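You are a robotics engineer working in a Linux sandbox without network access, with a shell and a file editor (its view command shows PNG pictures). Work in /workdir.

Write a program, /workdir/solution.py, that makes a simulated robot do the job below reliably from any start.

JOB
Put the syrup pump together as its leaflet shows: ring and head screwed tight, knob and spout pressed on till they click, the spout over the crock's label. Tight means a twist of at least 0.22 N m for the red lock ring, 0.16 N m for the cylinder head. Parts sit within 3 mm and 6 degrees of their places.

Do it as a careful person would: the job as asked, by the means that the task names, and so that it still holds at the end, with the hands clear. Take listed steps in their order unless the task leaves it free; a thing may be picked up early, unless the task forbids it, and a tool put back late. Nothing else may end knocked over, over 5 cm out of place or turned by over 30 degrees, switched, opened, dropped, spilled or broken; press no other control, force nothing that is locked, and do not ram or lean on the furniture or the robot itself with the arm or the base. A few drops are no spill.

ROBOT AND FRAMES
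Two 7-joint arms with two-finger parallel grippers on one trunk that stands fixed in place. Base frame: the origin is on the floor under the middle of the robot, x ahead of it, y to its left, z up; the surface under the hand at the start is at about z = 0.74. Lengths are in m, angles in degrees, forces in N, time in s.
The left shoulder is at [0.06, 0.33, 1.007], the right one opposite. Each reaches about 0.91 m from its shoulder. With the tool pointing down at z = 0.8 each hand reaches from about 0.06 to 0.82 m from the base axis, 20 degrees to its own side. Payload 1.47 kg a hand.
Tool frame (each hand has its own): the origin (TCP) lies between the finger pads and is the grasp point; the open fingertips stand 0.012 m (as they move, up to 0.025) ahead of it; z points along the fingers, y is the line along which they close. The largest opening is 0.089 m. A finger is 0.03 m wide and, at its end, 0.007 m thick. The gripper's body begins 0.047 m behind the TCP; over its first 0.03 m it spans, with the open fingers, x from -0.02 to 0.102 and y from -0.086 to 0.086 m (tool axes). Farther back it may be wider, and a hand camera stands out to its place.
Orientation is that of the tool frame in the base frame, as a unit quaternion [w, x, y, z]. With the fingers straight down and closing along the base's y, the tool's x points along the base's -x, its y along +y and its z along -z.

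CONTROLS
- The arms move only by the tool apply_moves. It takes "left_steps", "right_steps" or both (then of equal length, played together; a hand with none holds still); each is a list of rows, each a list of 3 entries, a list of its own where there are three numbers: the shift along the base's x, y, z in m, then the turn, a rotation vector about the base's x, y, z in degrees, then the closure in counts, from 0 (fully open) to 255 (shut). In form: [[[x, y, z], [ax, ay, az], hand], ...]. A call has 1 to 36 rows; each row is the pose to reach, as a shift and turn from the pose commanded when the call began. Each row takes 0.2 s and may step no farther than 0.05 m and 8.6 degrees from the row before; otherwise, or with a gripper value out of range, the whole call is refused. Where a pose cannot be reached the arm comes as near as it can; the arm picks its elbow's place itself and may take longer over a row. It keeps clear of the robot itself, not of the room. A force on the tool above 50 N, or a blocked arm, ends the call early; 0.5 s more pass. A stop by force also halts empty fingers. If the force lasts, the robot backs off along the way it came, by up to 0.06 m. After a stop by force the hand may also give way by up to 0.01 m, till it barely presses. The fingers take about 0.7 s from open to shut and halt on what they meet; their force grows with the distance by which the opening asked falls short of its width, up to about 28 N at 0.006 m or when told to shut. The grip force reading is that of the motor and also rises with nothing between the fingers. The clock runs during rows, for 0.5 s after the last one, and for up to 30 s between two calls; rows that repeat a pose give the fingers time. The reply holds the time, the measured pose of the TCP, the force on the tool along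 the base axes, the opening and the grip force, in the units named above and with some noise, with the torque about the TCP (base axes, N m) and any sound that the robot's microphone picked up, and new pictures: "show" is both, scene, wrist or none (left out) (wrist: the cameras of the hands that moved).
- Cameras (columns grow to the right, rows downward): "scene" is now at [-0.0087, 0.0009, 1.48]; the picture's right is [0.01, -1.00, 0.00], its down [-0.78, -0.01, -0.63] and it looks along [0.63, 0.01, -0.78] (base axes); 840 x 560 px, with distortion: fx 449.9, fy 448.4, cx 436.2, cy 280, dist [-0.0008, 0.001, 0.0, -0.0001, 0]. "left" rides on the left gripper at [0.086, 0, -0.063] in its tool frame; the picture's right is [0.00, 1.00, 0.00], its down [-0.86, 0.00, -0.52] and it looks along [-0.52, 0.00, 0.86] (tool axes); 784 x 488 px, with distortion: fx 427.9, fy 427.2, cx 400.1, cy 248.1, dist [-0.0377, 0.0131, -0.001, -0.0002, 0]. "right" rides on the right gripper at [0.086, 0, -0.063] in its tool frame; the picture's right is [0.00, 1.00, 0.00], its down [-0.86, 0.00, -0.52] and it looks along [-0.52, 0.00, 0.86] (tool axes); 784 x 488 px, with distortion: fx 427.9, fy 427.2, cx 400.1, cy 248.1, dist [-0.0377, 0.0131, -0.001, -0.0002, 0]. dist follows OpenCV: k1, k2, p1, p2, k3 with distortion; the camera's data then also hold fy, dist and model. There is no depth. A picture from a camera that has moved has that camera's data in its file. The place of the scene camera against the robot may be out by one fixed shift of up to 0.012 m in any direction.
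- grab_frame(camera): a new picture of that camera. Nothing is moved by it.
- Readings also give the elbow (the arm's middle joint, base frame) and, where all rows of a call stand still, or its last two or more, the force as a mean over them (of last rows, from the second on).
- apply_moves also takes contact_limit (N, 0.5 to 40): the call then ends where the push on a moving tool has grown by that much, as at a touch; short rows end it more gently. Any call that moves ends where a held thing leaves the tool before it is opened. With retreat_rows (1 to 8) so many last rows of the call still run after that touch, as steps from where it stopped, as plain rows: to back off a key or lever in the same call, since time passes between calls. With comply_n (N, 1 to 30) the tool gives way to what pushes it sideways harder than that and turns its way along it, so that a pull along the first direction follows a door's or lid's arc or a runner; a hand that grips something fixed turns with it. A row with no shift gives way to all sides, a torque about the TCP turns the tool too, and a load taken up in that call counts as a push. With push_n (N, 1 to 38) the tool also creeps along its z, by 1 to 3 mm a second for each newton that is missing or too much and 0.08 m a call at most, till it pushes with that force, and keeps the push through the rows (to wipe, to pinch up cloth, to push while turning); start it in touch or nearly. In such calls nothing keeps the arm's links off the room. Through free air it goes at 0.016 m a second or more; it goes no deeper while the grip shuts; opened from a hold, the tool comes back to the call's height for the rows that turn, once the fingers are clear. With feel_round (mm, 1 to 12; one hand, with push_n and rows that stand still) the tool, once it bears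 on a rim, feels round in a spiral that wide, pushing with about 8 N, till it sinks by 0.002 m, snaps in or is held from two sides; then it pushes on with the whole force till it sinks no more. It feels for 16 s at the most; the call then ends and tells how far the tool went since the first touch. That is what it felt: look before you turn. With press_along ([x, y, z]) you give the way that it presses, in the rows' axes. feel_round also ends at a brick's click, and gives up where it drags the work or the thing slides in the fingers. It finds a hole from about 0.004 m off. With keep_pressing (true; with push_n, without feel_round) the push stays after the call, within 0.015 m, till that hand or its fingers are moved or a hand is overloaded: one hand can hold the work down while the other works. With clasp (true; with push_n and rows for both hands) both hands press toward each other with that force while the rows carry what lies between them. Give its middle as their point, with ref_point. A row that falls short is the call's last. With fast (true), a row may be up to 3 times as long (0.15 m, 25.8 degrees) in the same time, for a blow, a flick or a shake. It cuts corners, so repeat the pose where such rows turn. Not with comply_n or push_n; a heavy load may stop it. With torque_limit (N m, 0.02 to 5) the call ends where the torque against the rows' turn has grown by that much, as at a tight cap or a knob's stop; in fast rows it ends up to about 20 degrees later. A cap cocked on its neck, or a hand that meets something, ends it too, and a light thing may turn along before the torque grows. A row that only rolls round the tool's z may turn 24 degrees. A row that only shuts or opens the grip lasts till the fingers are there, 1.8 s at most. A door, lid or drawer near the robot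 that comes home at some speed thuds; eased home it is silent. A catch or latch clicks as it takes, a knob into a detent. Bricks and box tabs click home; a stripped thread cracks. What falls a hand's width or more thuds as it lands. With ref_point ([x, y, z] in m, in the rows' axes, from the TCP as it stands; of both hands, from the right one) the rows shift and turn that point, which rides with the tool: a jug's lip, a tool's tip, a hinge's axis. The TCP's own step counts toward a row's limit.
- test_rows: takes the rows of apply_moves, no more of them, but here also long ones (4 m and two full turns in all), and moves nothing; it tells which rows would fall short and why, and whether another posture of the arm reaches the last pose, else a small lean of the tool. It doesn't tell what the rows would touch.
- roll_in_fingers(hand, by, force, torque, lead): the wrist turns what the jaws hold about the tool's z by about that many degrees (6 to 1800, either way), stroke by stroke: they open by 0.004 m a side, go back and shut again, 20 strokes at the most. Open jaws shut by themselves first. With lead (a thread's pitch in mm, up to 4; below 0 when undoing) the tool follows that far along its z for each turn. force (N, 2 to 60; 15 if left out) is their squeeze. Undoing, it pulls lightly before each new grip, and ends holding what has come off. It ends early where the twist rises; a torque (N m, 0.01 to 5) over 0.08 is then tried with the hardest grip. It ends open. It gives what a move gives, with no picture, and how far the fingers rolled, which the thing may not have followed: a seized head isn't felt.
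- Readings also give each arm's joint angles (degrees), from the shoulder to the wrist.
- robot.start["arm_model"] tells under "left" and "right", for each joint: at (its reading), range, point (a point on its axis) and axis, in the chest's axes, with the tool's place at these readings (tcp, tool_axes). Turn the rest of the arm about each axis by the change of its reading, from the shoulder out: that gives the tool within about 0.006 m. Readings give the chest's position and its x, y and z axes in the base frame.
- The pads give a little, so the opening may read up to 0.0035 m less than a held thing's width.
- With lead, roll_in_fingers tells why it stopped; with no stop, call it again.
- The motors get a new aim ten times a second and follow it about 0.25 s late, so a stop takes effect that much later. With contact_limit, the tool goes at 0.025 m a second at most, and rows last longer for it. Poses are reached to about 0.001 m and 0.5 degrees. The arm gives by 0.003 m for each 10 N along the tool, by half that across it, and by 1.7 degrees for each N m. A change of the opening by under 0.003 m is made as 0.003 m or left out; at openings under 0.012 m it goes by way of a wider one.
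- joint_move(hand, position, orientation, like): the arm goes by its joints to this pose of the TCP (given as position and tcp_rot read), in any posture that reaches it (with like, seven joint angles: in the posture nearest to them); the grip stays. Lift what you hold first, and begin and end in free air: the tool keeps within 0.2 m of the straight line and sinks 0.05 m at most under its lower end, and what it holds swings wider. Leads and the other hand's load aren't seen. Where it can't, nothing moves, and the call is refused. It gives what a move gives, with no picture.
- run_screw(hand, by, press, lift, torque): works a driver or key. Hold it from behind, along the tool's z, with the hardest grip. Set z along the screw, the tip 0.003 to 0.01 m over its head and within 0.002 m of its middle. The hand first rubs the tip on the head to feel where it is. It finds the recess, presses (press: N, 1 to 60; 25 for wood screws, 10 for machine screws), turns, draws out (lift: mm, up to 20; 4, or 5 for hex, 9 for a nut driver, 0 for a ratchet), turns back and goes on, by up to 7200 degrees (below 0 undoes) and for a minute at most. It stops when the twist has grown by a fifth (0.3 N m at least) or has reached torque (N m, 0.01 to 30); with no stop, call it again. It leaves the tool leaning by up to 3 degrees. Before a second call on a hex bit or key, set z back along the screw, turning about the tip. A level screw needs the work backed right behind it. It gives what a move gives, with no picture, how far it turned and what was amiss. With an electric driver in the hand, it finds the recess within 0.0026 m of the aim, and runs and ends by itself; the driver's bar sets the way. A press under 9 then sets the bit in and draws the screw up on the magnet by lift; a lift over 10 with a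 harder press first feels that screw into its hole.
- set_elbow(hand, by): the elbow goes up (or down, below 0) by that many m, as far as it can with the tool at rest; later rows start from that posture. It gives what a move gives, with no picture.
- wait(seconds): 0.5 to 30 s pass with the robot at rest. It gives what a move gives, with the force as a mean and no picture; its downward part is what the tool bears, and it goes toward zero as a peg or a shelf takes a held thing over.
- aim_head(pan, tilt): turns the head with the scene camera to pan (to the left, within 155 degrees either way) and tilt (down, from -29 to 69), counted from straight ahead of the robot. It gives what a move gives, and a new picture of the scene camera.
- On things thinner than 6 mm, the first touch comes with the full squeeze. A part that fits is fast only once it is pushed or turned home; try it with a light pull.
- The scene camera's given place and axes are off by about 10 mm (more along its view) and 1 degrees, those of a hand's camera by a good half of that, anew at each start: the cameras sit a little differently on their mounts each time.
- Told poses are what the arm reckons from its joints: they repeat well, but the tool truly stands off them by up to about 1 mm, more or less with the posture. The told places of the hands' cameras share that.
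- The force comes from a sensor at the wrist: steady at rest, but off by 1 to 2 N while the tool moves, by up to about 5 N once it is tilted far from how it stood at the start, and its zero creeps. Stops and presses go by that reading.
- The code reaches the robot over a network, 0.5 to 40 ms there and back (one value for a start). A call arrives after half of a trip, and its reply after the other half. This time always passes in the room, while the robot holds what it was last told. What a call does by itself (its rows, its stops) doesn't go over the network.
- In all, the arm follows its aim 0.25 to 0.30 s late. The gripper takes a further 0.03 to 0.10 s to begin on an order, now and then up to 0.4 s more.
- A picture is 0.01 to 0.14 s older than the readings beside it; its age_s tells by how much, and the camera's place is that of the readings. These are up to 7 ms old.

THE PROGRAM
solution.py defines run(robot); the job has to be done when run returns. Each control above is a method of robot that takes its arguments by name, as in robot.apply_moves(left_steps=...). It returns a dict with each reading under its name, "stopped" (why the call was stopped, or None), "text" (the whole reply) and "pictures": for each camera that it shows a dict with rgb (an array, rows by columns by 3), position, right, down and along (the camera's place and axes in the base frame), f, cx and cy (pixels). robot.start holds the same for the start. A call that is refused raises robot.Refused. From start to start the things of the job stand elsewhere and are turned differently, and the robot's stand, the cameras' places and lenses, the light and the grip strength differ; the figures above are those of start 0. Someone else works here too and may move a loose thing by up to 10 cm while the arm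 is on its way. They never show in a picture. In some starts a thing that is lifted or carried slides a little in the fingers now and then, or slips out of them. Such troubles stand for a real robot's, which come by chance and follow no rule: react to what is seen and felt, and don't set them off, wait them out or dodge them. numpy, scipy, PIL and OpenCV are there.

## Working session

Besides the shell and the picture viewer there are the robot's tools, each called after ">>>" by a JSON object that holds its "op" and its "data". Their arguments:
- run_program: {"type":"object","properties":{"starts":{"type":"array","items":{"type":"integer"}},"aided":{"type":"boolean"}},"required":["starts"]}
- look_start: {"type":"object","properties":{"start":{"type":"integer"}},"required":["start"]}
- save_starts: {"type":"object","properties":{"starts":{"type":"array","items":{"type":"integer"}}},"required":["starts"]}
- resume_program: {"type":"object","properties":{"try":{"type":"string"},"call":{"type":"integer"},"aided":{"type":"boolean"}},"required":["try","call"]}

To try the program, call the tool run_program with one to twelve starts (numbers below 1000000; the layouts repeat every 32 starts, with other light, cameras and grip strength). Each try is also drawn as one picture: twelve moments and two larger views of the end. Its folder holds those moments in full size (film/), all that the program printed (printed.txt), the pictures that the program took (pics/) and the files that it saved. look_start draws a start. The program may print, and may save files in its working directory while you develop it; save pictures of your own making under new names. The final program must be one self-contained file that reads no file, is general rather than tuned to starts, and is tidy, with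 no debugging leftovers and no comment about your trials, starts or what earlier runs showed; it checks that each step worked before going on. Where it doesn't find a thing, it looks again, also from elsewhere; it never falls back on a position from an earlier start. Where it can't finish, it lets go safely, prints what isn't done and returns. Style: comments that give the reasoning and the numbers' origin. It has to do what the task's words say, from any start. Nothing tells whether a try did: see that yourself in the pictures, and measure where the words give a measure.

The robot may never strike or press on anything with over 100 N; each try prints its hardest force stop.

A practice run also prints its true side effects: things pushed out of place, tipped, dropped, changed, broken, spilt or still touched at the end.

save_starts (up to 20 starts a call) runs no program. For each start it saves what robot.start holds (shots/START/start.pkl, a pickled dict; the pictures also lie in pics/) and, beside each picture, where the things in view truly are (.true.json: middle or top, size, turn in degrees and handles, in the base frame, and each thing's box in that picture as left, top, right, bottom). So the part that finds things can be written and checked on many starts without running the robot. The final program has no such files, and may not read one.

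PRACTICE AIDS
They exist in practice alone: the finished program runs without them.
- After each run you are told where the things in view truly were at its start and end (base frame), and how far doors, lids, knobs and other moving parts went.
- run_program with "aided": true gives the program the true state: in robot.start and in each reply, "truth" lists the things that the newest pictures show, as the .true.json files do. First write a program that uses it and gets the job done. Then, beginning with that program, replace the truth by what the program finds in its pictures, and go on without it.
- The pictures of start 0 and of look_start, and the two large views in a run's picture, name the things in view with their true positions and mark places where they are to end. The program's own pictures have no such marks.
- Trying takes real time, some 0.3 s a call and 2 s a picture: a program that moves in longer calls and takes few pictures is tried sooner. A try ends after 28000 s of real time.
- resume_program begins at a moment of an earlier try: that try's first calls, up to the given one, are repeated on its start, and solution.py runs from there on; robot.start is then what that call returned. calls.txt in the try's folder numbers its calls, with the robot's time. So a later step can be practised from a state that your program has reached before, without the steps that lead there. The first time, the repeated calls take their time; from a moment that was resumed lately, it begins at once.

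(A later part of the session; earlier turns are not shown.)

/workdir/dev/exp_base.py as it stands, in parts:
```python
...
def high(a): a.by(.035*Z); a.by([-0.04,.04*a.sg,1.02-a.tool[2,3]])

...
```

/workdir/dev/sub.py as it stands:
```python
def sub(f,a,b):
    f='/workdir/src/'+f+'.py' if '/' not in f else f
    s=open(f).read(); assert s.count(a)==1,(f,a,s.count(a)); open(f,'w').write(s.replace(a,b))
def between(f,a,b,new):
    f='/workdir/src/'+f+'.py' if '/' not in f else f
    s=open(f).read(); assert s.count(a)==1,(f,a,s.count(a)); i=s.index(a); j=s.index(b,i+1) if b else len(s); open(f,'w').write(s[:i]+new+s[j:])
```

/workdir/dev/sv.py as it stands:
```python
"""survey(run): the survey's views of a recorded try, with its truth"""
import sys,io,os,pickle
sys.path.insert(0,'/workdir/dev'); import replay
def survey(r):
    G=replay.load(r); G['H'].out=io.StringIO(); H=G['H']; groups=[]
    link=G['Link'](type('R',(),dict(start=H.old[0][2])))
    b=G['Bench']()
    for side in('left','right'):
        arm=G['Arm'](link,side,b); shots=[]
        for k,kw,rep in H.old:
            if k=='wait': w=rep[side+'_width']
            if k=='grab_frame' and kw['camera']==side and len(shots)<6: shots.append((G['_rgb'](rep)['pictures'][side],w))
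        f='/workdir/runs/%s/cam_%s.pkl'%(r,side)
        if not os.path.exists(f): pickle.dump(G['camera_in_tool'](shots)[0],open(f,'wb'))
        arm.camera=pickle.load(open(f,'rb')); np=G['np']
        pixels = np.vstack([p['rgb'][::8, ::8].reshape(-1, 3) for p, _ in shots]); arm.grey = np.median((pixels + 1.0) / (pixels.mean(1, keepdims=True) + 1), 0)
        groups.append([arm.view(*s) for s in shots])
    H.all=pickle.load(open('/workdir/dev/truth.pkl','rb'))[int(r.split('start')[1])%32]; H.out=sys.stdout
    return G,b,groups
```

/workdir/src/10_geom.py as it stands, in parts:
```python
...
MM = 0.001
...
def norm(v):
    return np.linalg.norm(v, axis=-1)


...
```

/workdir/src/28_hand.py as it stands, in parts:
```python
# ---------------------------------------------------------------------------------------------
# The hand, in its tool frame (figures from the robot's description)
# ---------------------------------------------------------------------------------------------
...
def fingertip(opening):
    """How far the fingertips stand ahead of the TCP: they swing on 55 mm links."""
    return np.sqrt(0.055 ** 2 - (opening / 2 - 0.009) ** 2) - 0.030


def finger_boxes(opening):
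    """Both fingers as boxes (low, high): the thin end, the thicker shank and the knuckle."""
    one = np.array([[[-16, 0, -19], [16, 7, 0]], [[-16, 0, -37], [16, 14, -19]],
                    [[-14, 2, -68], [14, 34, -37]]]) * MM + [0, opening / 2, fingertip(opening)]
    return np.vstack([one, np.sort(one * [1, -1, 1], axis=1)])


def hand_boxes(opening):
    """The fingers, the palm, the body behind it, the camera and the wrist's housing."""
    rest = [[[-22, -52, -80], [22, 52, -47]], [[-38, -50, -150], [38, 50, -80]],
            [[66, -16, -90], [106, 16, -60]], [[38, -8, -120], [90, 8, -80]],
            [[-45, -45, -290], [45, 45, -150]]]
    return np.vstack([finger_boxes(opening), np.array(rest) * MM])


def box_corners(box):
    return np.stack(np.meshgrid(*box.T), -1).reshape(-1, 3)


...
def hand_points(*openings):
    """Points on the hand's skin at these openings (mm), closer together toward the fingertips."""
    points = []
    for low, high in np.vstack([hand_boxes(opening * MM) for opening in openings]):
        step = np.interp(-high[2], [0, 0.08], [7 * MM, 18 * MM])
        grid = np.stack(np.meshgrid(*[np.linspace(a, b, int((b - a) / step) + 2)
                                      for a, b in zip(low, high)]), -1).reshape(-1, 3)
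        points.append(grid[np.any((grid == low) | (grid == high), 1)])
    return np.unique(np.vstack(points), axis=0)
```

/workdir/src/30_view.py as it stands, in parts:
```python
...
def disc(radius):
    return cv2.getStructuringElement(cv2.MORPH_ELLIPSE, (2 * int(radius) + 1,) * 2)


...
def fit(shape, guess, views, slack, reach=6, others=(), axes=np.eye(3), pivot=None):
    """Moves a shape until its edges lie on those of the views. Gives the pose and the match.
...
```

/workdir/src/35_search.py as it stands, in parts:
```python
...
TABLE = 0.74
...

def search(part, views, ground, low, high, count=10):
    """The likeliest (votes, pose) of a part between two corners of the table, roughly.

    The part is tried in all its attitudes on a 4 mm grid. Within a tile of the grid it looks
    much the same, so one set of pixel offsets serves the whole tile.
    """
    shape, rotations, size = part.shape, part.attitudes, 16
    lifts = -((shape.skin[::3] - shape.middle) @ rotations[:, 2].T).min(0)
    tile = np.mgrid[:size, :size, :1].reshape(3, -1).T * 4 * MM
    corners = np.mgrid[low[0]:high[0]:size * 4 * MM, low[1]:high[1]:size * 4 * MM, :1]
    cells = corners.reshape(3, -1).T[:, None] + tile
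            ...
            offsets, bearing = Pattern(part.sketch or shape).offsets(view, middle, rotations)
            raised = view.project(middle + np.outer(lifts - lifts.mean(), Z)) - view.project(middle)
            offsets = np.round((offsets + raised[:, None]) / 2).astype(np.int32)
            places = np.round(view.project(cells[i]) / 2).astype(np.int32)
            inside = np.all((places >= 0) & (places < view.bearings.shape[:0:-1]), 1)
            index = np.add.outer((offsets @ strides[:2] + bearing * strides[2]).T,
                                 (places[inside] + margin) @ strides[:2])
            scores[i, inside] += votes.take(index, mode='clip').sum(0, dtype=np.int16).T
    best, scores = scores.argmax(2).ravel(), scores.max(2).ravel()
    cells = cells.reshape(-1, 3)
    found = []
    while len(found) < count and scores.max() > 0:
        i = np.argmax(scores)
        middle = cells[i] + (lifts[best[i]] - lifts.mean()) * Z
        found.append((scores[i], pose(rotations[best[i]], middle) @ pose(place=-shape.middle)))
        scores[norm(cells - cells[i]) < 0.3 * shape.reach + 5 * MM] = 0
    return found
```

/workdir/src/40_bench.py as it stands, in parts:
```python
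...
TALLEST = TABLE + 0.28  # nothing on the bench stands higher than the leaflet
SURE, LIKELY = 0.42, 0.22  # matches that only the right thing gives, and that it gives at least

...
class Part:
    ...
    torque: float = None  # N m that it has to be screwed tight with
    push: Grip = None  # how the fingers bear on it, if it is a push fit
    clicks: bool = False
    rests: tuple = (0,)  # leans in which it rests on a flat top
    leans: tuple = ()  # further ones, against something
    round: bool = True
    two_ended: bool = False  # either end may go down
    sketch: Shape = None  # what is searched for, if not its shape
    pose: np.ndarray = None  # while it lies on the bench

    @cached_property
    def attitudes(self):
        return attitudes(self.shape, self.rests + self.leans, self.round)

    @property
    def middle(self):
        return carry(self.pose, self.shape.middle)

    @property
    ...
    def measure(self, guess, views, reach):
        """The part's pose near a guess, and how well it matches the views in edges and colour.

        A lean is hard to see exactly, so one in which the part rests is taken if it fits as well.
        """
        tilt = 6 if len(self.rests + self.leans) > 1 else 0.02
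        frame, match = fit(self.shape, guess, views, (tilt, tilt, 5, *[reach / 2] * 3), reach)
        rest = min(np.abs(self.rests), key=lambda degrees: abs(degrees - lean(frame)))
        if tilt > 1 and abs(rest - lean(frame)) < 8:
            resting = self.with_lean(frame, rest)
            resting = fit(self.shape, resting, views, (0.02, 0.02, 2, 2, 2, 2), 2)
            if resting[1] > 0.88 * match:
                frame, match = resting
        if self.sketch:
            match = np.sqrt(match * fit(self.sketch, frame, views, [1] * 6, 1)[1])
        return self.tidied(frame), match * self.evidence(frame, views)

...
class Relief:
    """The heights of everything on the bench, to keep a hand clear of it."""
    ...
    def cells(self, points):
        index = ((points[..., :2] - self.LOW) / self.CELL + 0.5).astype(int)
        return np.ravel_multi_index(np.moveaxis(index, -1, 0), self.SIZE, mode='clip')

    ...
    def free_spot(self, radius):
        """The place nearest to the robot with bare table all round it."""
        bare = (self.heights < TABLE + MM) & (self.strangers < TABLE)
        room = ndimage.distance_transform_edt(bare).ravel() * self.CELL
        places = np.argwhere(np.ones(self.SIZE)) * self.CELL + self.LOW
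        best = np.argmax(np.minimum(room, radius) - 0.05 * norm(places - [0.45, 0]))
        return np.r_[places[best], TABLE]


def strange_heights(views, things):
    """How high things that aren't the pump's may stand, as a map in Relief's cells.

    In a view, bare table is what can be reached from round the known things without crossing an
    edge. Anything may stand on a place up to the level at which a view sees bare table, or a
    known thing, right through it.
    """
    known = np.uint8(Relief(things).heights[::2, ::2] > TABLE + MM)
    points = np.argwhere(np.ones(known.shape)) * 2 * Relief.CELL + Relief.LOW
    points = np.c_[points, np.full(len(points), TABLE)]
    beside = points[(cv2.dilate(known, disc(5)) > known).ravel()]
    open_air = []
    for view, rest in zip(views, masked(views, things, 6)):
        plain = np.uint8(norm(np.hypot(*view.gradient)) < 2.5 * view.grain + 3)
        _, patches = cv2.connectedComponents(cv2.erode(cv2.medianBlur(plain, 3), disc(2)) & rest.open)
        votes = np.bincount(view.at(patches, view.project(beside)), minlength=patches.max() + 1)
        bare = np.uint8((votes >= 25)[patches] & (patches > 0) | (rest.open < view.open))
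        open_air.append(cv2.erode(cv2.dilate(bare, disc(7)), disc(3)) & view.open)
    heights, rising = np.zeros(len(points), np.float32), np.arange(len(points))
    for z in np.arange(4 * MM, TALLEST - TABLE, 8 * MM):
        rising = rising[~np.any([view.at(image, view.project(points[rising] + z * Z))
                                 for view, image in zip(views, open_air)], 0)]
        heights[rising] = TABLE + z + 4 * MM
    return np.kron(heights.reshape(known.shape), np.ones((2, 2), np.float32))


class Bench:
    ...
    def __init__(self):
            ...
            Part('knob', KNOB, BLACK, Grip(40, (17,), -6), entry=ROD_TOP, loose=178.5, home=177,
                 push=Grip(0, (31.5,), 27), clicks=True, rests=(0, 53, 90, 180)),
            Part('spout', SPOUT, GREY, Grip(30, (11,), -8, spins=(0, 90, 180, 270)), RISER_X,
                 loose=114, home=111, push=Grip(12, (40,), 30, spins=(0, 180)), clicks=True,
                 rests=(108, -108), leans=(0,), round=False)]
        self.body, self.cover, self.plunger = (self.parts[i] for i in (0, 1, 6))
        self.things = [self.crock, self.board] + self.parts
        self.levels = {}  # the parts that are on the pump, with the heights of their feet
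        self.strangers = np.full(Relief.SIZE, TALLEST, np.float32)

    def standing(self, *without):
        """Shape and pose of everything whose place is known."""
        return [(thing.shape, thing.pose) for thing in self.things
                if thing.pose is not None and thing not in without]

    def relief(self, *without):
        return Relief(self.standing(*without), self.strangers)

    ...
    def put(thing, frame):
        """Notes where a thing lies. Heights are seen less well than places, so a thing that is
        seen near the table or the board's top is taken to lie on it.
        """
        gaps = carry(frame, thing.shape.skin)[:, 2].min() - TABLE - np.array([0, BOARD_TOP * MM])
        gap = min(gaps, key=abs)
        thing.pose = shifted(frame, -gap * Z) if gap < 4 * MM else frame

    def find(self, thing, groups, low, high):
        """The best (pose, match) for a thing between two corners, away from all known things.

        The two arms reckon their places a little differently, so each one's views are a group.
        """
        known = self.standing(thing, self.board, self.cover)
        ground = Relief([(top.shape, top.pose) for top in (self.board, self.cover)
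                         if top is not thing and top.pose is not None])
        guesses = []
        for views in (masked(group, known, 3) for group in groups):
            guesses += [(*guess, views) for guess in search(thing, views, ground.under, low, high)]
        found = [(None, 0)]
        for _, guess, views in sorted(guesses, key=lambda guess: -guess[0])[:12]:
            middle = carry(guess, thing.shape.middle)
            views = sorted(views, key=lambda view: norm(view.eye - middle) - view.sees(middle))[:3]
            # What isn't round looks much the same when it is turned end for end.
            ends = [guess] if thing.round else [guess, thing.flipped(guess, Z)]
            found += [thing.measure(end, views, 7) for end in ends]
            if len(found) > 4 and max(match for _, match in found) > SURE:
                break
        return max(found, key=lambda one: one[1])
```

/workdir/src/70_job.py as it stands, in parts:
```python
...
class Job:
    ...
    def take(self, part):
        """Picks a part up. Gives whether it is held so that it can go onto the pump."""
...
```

View /workdir/start0/pics/000_scene.png

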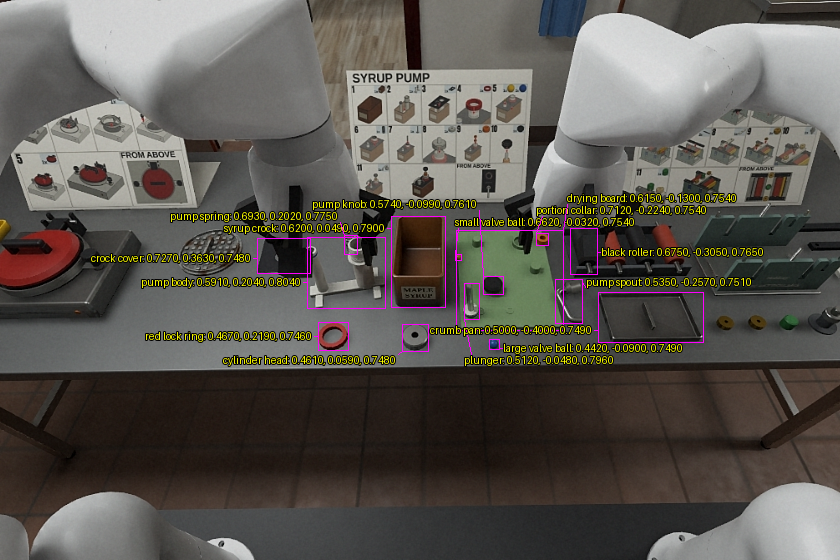

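```bash
cd /workdir && grep -h "camera q" runs/02*/log.txt | awk '{print $4}' | tr '\n' ' '; echo; for w in opening_for check_still confirm; do echo $w; for s in 3 19 0; do grep -h "fit $w" runs/023_start$s/log.txt | awk '{print $5}' | tr '\n' ' '; echo; done; done; grep -h "measure" runs/023_start{3,19}/log.txt | grep -o "measure.* m[01]\.[0-9]*" | sed 's/measure //' | tr '\n' ';'; grep -h "DONE spout\|END" runs/023_start{3,19}/log.txt; grep "turn" runs/023_start3/log.txt | head -24 | cut -c1-130
```

```text
q0.90 q0.88 q0.93 q0.87 q0.92 q0.94 q0.95 q0.92 q0.94 q0.94 q0.93 q0.89 
opening_for
m0.44 m0.51 m0.53 m0.51 m0.46 m0.48 m0.41 m0.50 m0.50 m0.49 m0.54 
m0.43 m0.50 m0.45 m0.46 m0.51 m0.61 m0.51 m0.49 m0.56 m0.43 m0.43 
m0.45 m0.59 m0.48 m0.57 m0.55 m0.57 m0.52 
check_still
m0.47 m0.68 m0.63 m0.52 m0.43 m0.49 m0.59 m0.46 m0.56 m0.56 m0.44 m0.53 m0.57 m0.54 m0.56 m0.47 m0.66 m0.51 m0.65 m0.52 m0.56 m0.51 m0.48 m0.60 
m0.48 m0.46 m0.47 m0.60 m0.47 m0.38 m0.51 m0.52 m0.48 m0.59 m0.41 m0.52 m0.44 m0.46 m0.68 m0.52 m0.44 m0.50 m0.01 m0.41 m0.54 m0.52 m0.49 m0.47 m0.43 m0.46 m0.52 
m0.43 m0.70 m0.64 m0.53 m0.50 m0.45 m0.54 m0.51 m0.55 m0.50 m0.43 m0.53 m0.70 m0.56 m0.43 m0.53 m0.52 
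confirm
m0.48 m0.51 m0.47 m0.34 m0.46 m0.50 m0.52 m0.44 m0.42 m0.39 m0.42 m0.53 
m0.46 m0.54 m0.49 m0.50 m0.52 m0.53 m0.58 m0.54 m0.59 m0.58 m0.45 m0.53 
m0.53 m0.56 m0.49 m0.51 m0.44 m0.51 m0.53 
crock m0.61;pump body m0.44;crock m0.42;crock m0.40;cover m0.58;crock m0.31;crock m0.44;lock ring m0.51;crock m0.44;crock m0.45;small ball m0.54;crock m0.51;large ball m0.49;crock m0.48;spring m0.39;crock m0.48;plunger m0.58;crock m0.48;crock m0.46;cylinder head m0.43;crock m0.35;crock m0.42;crock m0.45;collar m0.60;crock m0.42;crock m0.44;collar m0.57;crock m0.48;crock m0.43;knob m0.50;crock m0.47;crock m0.45;crock m0.43;spout m0.44;crock m0.39;crock m0.38;crock m0.39;crock m0.55;pump body m0.43;pump body m0.47;crock m0.24;crock m0.39;cover m0.60;crock m0.27;crock m0.49;lock ring m0.52;crock m0.41;crock m0.45;small ball m0.46;crock m0.45;large ball m0.49;large ball m0.53;large ball m0.47;crock m0.45;spring m0.45;crock m0.42;plunger m0.58;plunger m0.64;plunger m0.53;plunger m0.59;plunger m0.56;plunger m0.60;plunger m0.54;plunger m0.58;plunger m0.58;plunger m0.61;plunger m0.58;plunger m0.63;plunger m0.60;plunger m0.61;plunger m0.61;plunger m0.55;crock m0.49;crock m0.46;cylinder head m0.46;crock m0.49;crock m0.38;crock m0.44;collar m0.62;collar m0.00;collar m0.63;crock m0.47;crock m0.44;collar m0.67;crock m0.44;crock m0.40;knob m0.43;knob m0.54;knob m0.42;crock m0.45;crock m0.39;crock m0.46;spout m0.42;crock m0.37;crock m0.40;crock m0.41;710 1197s/183 DONE spout [0.509 0.157 0.884] hd173.9 ln0.1 err[-0.3 -0.9 -0.8] true hd173 ln0
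981 1618s/215 DONE spout [0.501 0.117 0.884] hd-175.9 ln0.1 err[-0.3 -0.1 -0.5] true hd-176 ln0
197 323s/68     turn False 12 left -0 z0.8725 [0.7 0.3 0. ] [-0.16  0.1   0.02] wound 0
203 344s/68     turn False 35 left -0 z0.8710 [0.7 0.4 0. ] [ 0.15  0.05 -0.04] wound 87.96753450460535
209 365s/68     turn False 35 left -0 z0.8701 [ 1.4 -1.1  3.2] [-0.01  0.09  0.03] wound 359.9346691546231
215 385s/68     turn False 35 left 0 z0.8676 [ 0.3 -0.1  0.1] [-0.04  0.02 -0.02] wound 631.902483592874
220 397s/68     turn True 101 left 92 z0.8679 [ 0.8  1.  -0.1] [-0.02  0.04 -0.04] wound 904.098276091503
225 407s/68     turn False 20 left -0 z0.8681 [-4.2  1.4 11.8] [0.08 0.26 0.04] wound None
230 426s/68     turn True 101 left -96 z0.8672 [0.4 0.2 1.3] [-0.03  0.05 -0.11] wound 908.2610856905296
235 436s/68     turn True 20 left -9 z0.8666 [0.3 0.2 0.3] [-0.01  0.1   0.  ] wound None
435 716s/98     turn False 8 left 0 z0.9030 [-0.9  1.   0.1] [ 0.14 -0.06  0.09] wound 0
439 724s/98     turn True 15 left -88 z0.9034 [-2.  -1.4 -1.5] [-0.16 -0.36  0.09] wound 56.0605733868134
444 735s/98     turn False 20 left -0 z0.9026 [-3.4  0.3  8.2] [-0.15 -0.19  0.08] wound None
461 764s/99     turn False 31 left 0 z0.8969 [ 0.4  0.4 -0.4] [0.1  0.03 0.01] wound 0
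467 783s/99     turn False 35 left -0 z0.8958 [ 0.3 -0.9  2.7] [0.06 0.   0.03] wound 240.1189023037859
473 802s/99     turn False 35 left -0 z0.8940 [ 0.6 -0.6 -0.4] [0.03 0.   0.02] wound 511.99974942216915
478 813s/99     turn True 66 left 88 z0.8941 [ 0.1 -0.2 -0.3] [0.02 0.01 0.  ] wound 783.9948760735625
483 824s/99     turn False 20 left 0 z0.8940 [-5.   1.4  9.8] [0.07 0.18 0.03] wound None
486 832s/99     turn True 68 left -92 z0.8930 [-0.2 -0.7  0. ] [ 0.03 -0.04 -0.06] wound 784.0248893874998
491 845s/100     turn False 20 left -1 z0.8921 [-3.8  1.9  9.2] [ 0.03 -0.08  0.21] wound None
493 847s/100     turn True 48 left -110 z0.8920 [-0.8 -1.3 -0.4] [ 0.04 -0.06  0.12] wound 964.4658548494565
498 858s/100     turn True 20 left -5 z0.8921 [-0.5  0.7  0.4] [ 0.03 -0.01 -0.1 ] wound None
```

```bash
cd /workdir && cp -r src dev/src_v1 && cat > /tmp/e1.py <<'EOF'
import sys; sys.path.insert(0,'/workdir/dev')
from sub import *
sub('28_hand',"# The hand, in its tool frame (figures from the robot's description)","# The hand, in its tool frame (figures from the robot's description, the rest measured on it)")
between('28_hand','def finger_boxes','def box_corners','''def finger_boxes(opening):
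    """Both fingers as boxes (low, high): the thin end, the shank, the knuckle and the link."""
    one = np.array([[[-16, 0, -19], [16, 7, 0]], [[-16, 0, -37], [16, 14, -19]],
                    [[-14, 2, -65], [14, 28, -37]], [[-8, 10, -95], [8, 51, -65]]])
    one = one * MM + [0, opening / 2, fingertip(opening)]
    return np.vstack([one, np.sort(one * [1, -1, 1], axis=1)])


def hand_boxes(opening):
    """The fingers, the palm, the body with its motor, the camera on its arm, and the wrist."""
    rest = [[[-25, -52, -82], [25, 52, -47]], [[-30, -50, -120], [30, 50, -82]],
            [[-38, -50, -150], [38, 50, -120]], [[-56, -20, -121], [-25, 20, -83]],
            [[66, -16, -90], [106, 16, -60]], [[30, -8, -120], [90, 8, -80]],
            [[-42, -42, -290], [42, 42, -150]]]
    return np.vstack([finger_boxes(opening), np.array(rest) * MM])


''')
sub('28_hand','np.interp(-high[2], [0, 0.08], [7 * MM, 18 * MM])','np.interp(-high[2], [0, 0.06, 0.15], [7, 12, 20]) * MM')

sub('35_search','def search(part, views, ground, low, high, count=10):\n    """The likeliest (votes, pose) of a part between two corners of the table, roughly.\n',
 'def search(part, views, ground, allowed, low, high, count=10):\n    """The likeliest (votes, pose) of a part on the allowed places between two corners, roughly.\n')
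sub('35_search','scores.max(2).ravel()\n','(scores.max(2) * allowed(cells)).ravel()\n')

sub('40_bench',"SURE, LIKELY = 0.42, 0.22  # matches that only the right thing gives, and that it gives at least",
"""# Matches: what only the right thing gives, what others seldom give, and the least that it gives.
SURE, LIKELY, FAINT = 0.38, 0.29, 0.2""")
sub('40_bench',"""    pose: np.ndarray = None  # while it lies on the bench
""","""    pose: np.ndarray = None  # while it lies on the bench
    hint: tuple = (0.55, 0)  # where it is looked for first while its pose isn't known
""")
sub('40_bench',"""        if self.sketch:
            match = np.sqrt(match * fit(self.sketch, frame, views, [1] * 6, 1)[1])
""","""        if self.sketch:  # a thin wire's edges are about a fifth less clear than a solid part's
            match = np.sqrt(match * fit(self.sketch, frame, views, [1] * 6, 1)[1]) / 0.8
""")
sub('40_bench',"""        _, patches = cv2.connectedComponents(cv2.erode(cv2.medianBlur(plain, 3), disc(2)) & rest.open)
""","""        plain = cv2.erode(cv2.medianBlur(plain, 3), disc(2))
        _, patches = cv2.connectedComponents(plain & rest.open)
""")
sub('40_bench',"""    return np.kron(heights.reshape(known.shape), np.ones((2, 2), np.float32))
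""","""    heights = heights.reshape(known.shape)
    # Up to the table's edge there is only air; that and the rim are no place to put things.
    heights[:np.argmax(np.mean(heights == 0, 1) > 0.15) + 2] = TABLE
    return np.kron(heights, np.ones((2, 2), np.float32))
""")
sub('40_bench',"""    \"\"\"How high things that aren't the pump's may stand, as a map in Relief's cells.
""","""    \"\"\"How high things that aren't the pump's may stand, in Relief's cells; 0 on bare table.
""")
sub('40_bench',"(self.strangers < TABLE)","(self.strangers == 0)")
sub('40_bench',"self.strangers = np.full(Relief.SIZE, TALLEST, np.float32)","self.strangers = np.zeros(Relief.SIZE, np.float32)")
sub('40_bench',"""        guesses = []
        for views in (masked(group, known, 3) for group in groups):
            guesses += [(*guess, views) for guess in search(thing, views, ground.under, low, high)]
""","""        # Foreign things that are wider than any small part would only give false matches.
        clutter = cv2.morphologyEx(np.uint8(self.strangers > TABLE + MM), cv2.MORPH_OPEN,
                                   disc(32 * MM / Relief.CELL))
        guesses = [(*guess, views) for views in (masked(group, known, 3) for group in groups)
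                   for guess in search(thing, views, ground.under,
                                       lambda at: clutter.take(ground.cells(at)) == 0, low, high)]
""")
sub('40_bench',"""        return max(found, key=lambda one: one[1])
""","""        return max(found, key=lambda one: one[1])

    def find_all(self, groups):
        \"\"\"Finds the large things first; the table round them tells where the others can be.\"\"\"
        for things in (self.things[:4], self.things[4:]):
            for thing in things:
                frame, match = self.find(thing, groups, (0.2, -0.5), (0.95, 0.58))
                if match > LIKELY:
                    self.put(thing, frame)
                elif match:
                    thing.hint = frame[:2, 3]
            self.strangers = strange_heights(sum(groups, []), self.standing())
""")
EOF
python /tmp/e1.py && cat > dev/t.py <<'EOF'
import sys; sys.path.insert(0,'/workdir/dev')
import sv,cv2,numpy as np
ims=[]
for r in sys.argv[1:]:
    G,b,groups=sv.survey(r); import io; G['H'].out=o=io.StringIO()
    b.find_all(groups)
    import re
    print(r,' '.join('%s:%s/%.0f'%(m[0][:5],m[1],np.linalg.norm([float(x) for x in m[2].split()])) for m in re.findall(r'find (.*?) m([\d.]+) .*?err\[(.*?)\]',o.getvalue())), o.getvalue().split('\n')[-2].split()[1])
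    h=np.where(b.strangers>0,60+(b.strangers-.74)/.28*190,0); k=(b.relief().heights>.741)
    im=np.dstack([h,h,h]); im[k]=(0,160,0); ims.append(cv2.resize(np.uint8(im)[::-1,::-1],None,fx=.6,fy=.6,interpolation=cv2.INTER_AREA))
cv2.imwrite('/workdir/dev/a.png',np.vstack([np.hstack(ims[:2]),np.hstack(ims[2:])]))
EOF
export OMP_NUM_THREADS=1 OPENBLAS_NUM_THREADS=1; head -20 dev/replay.py; time python dev/t.py 023_start0 023_start3 023_start9 023_start19
```

```text
"""replay.py NNN_startS [call of a snapshot] [own]: re-runs a recorded try offline with the present src"""
import sys,glob,pickle,os
def load(d,n=0,own=False):
    d='/workdir/runs/'+d; G={'__name__':'__main__'}
    for f in ([d+'/solution.py'] if own else sorted(glob.glob('/workdir/src/*.py'))+['/workdir/dev/hook.py']): exec(compile(open(f).read(),f,'exec'),G)
    H=G['H']; H.old=G['_records'](d); H.out=sys.stdout; H.stop=None
    if n: H.state=pickle.load(open(d+'/snap%d.pkl'%n,'rb'))
    return G
def play(G):
    class R:
        class Refused(Exception): pass
        def __getattr__(s,k): raise G['Ended']
    G['H'].rob=G['Rob'](R())
    try: G['_run'](G['H'].rob)
    except G['Ended']: pass
    return G['H'].job
def at(d,n):
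    """the job as it stood at a snapshot"""
    G=load(d,n); G['_persist']=lambda *a:(_ for _ in ()).throw(G['Ended']); return G,play(G)
if __name__=='__main__': play(load(sys.argv[1],int(sys.argv[2]) if len(sys.argv)>2 else 0,len(sys.argv)>3))
023_start0 crock:0.58/1 dryin:0.46/4 pump :0.53/2 cover:0.70/2 lock :0.68/2 small:0.51/2 large:0.59/1 sprin:0.58/1 plung:0.57/1 cylin:0.57/2 colla:0.70/2 colla:0.65/1 knob:0.56/1 spout:0.43/0 0s/40
023_start3 crock:0.56/1 dryin:0.48/3 pump :0.51/2 cover:0.69/1 lock :0.68/1 small:0.55/1 large:0.55/1 sprin:0.49/2 plung:0.54/2 cylin:0.58/1 colla:0.70/1 colla:0.69/1 knob:0.66/1 spout:0.57/2 0s/77
023_start9 crock:0.59/2 dryin:0.41/5 pump :0.51/3 cover:0.63/3 lock :0.59/3 small:0.38/3 large:0.45/3 sprin:0.57/8 plung:0.43/3 cylin:0.50/2 colla:0.63/3 colla:0.62/4 knob:0.49/2 spout:0.39/2 0s/112
023_start19 crock:0.51/2 dryin:0.41/2 pump :0.51/1 cover:0.64/1 lock :0.62/1 small:0.40/0 large:0.52/1 sprin:0.56/2 plung:0.54/2 cylin:0.56/1 colla:0.67/1 colla:0.64/1 knob:0.54/1 spout:0.42/3 0s/155
real	2m37.132s
user	2m33.508s
sys	0m3.508s
```

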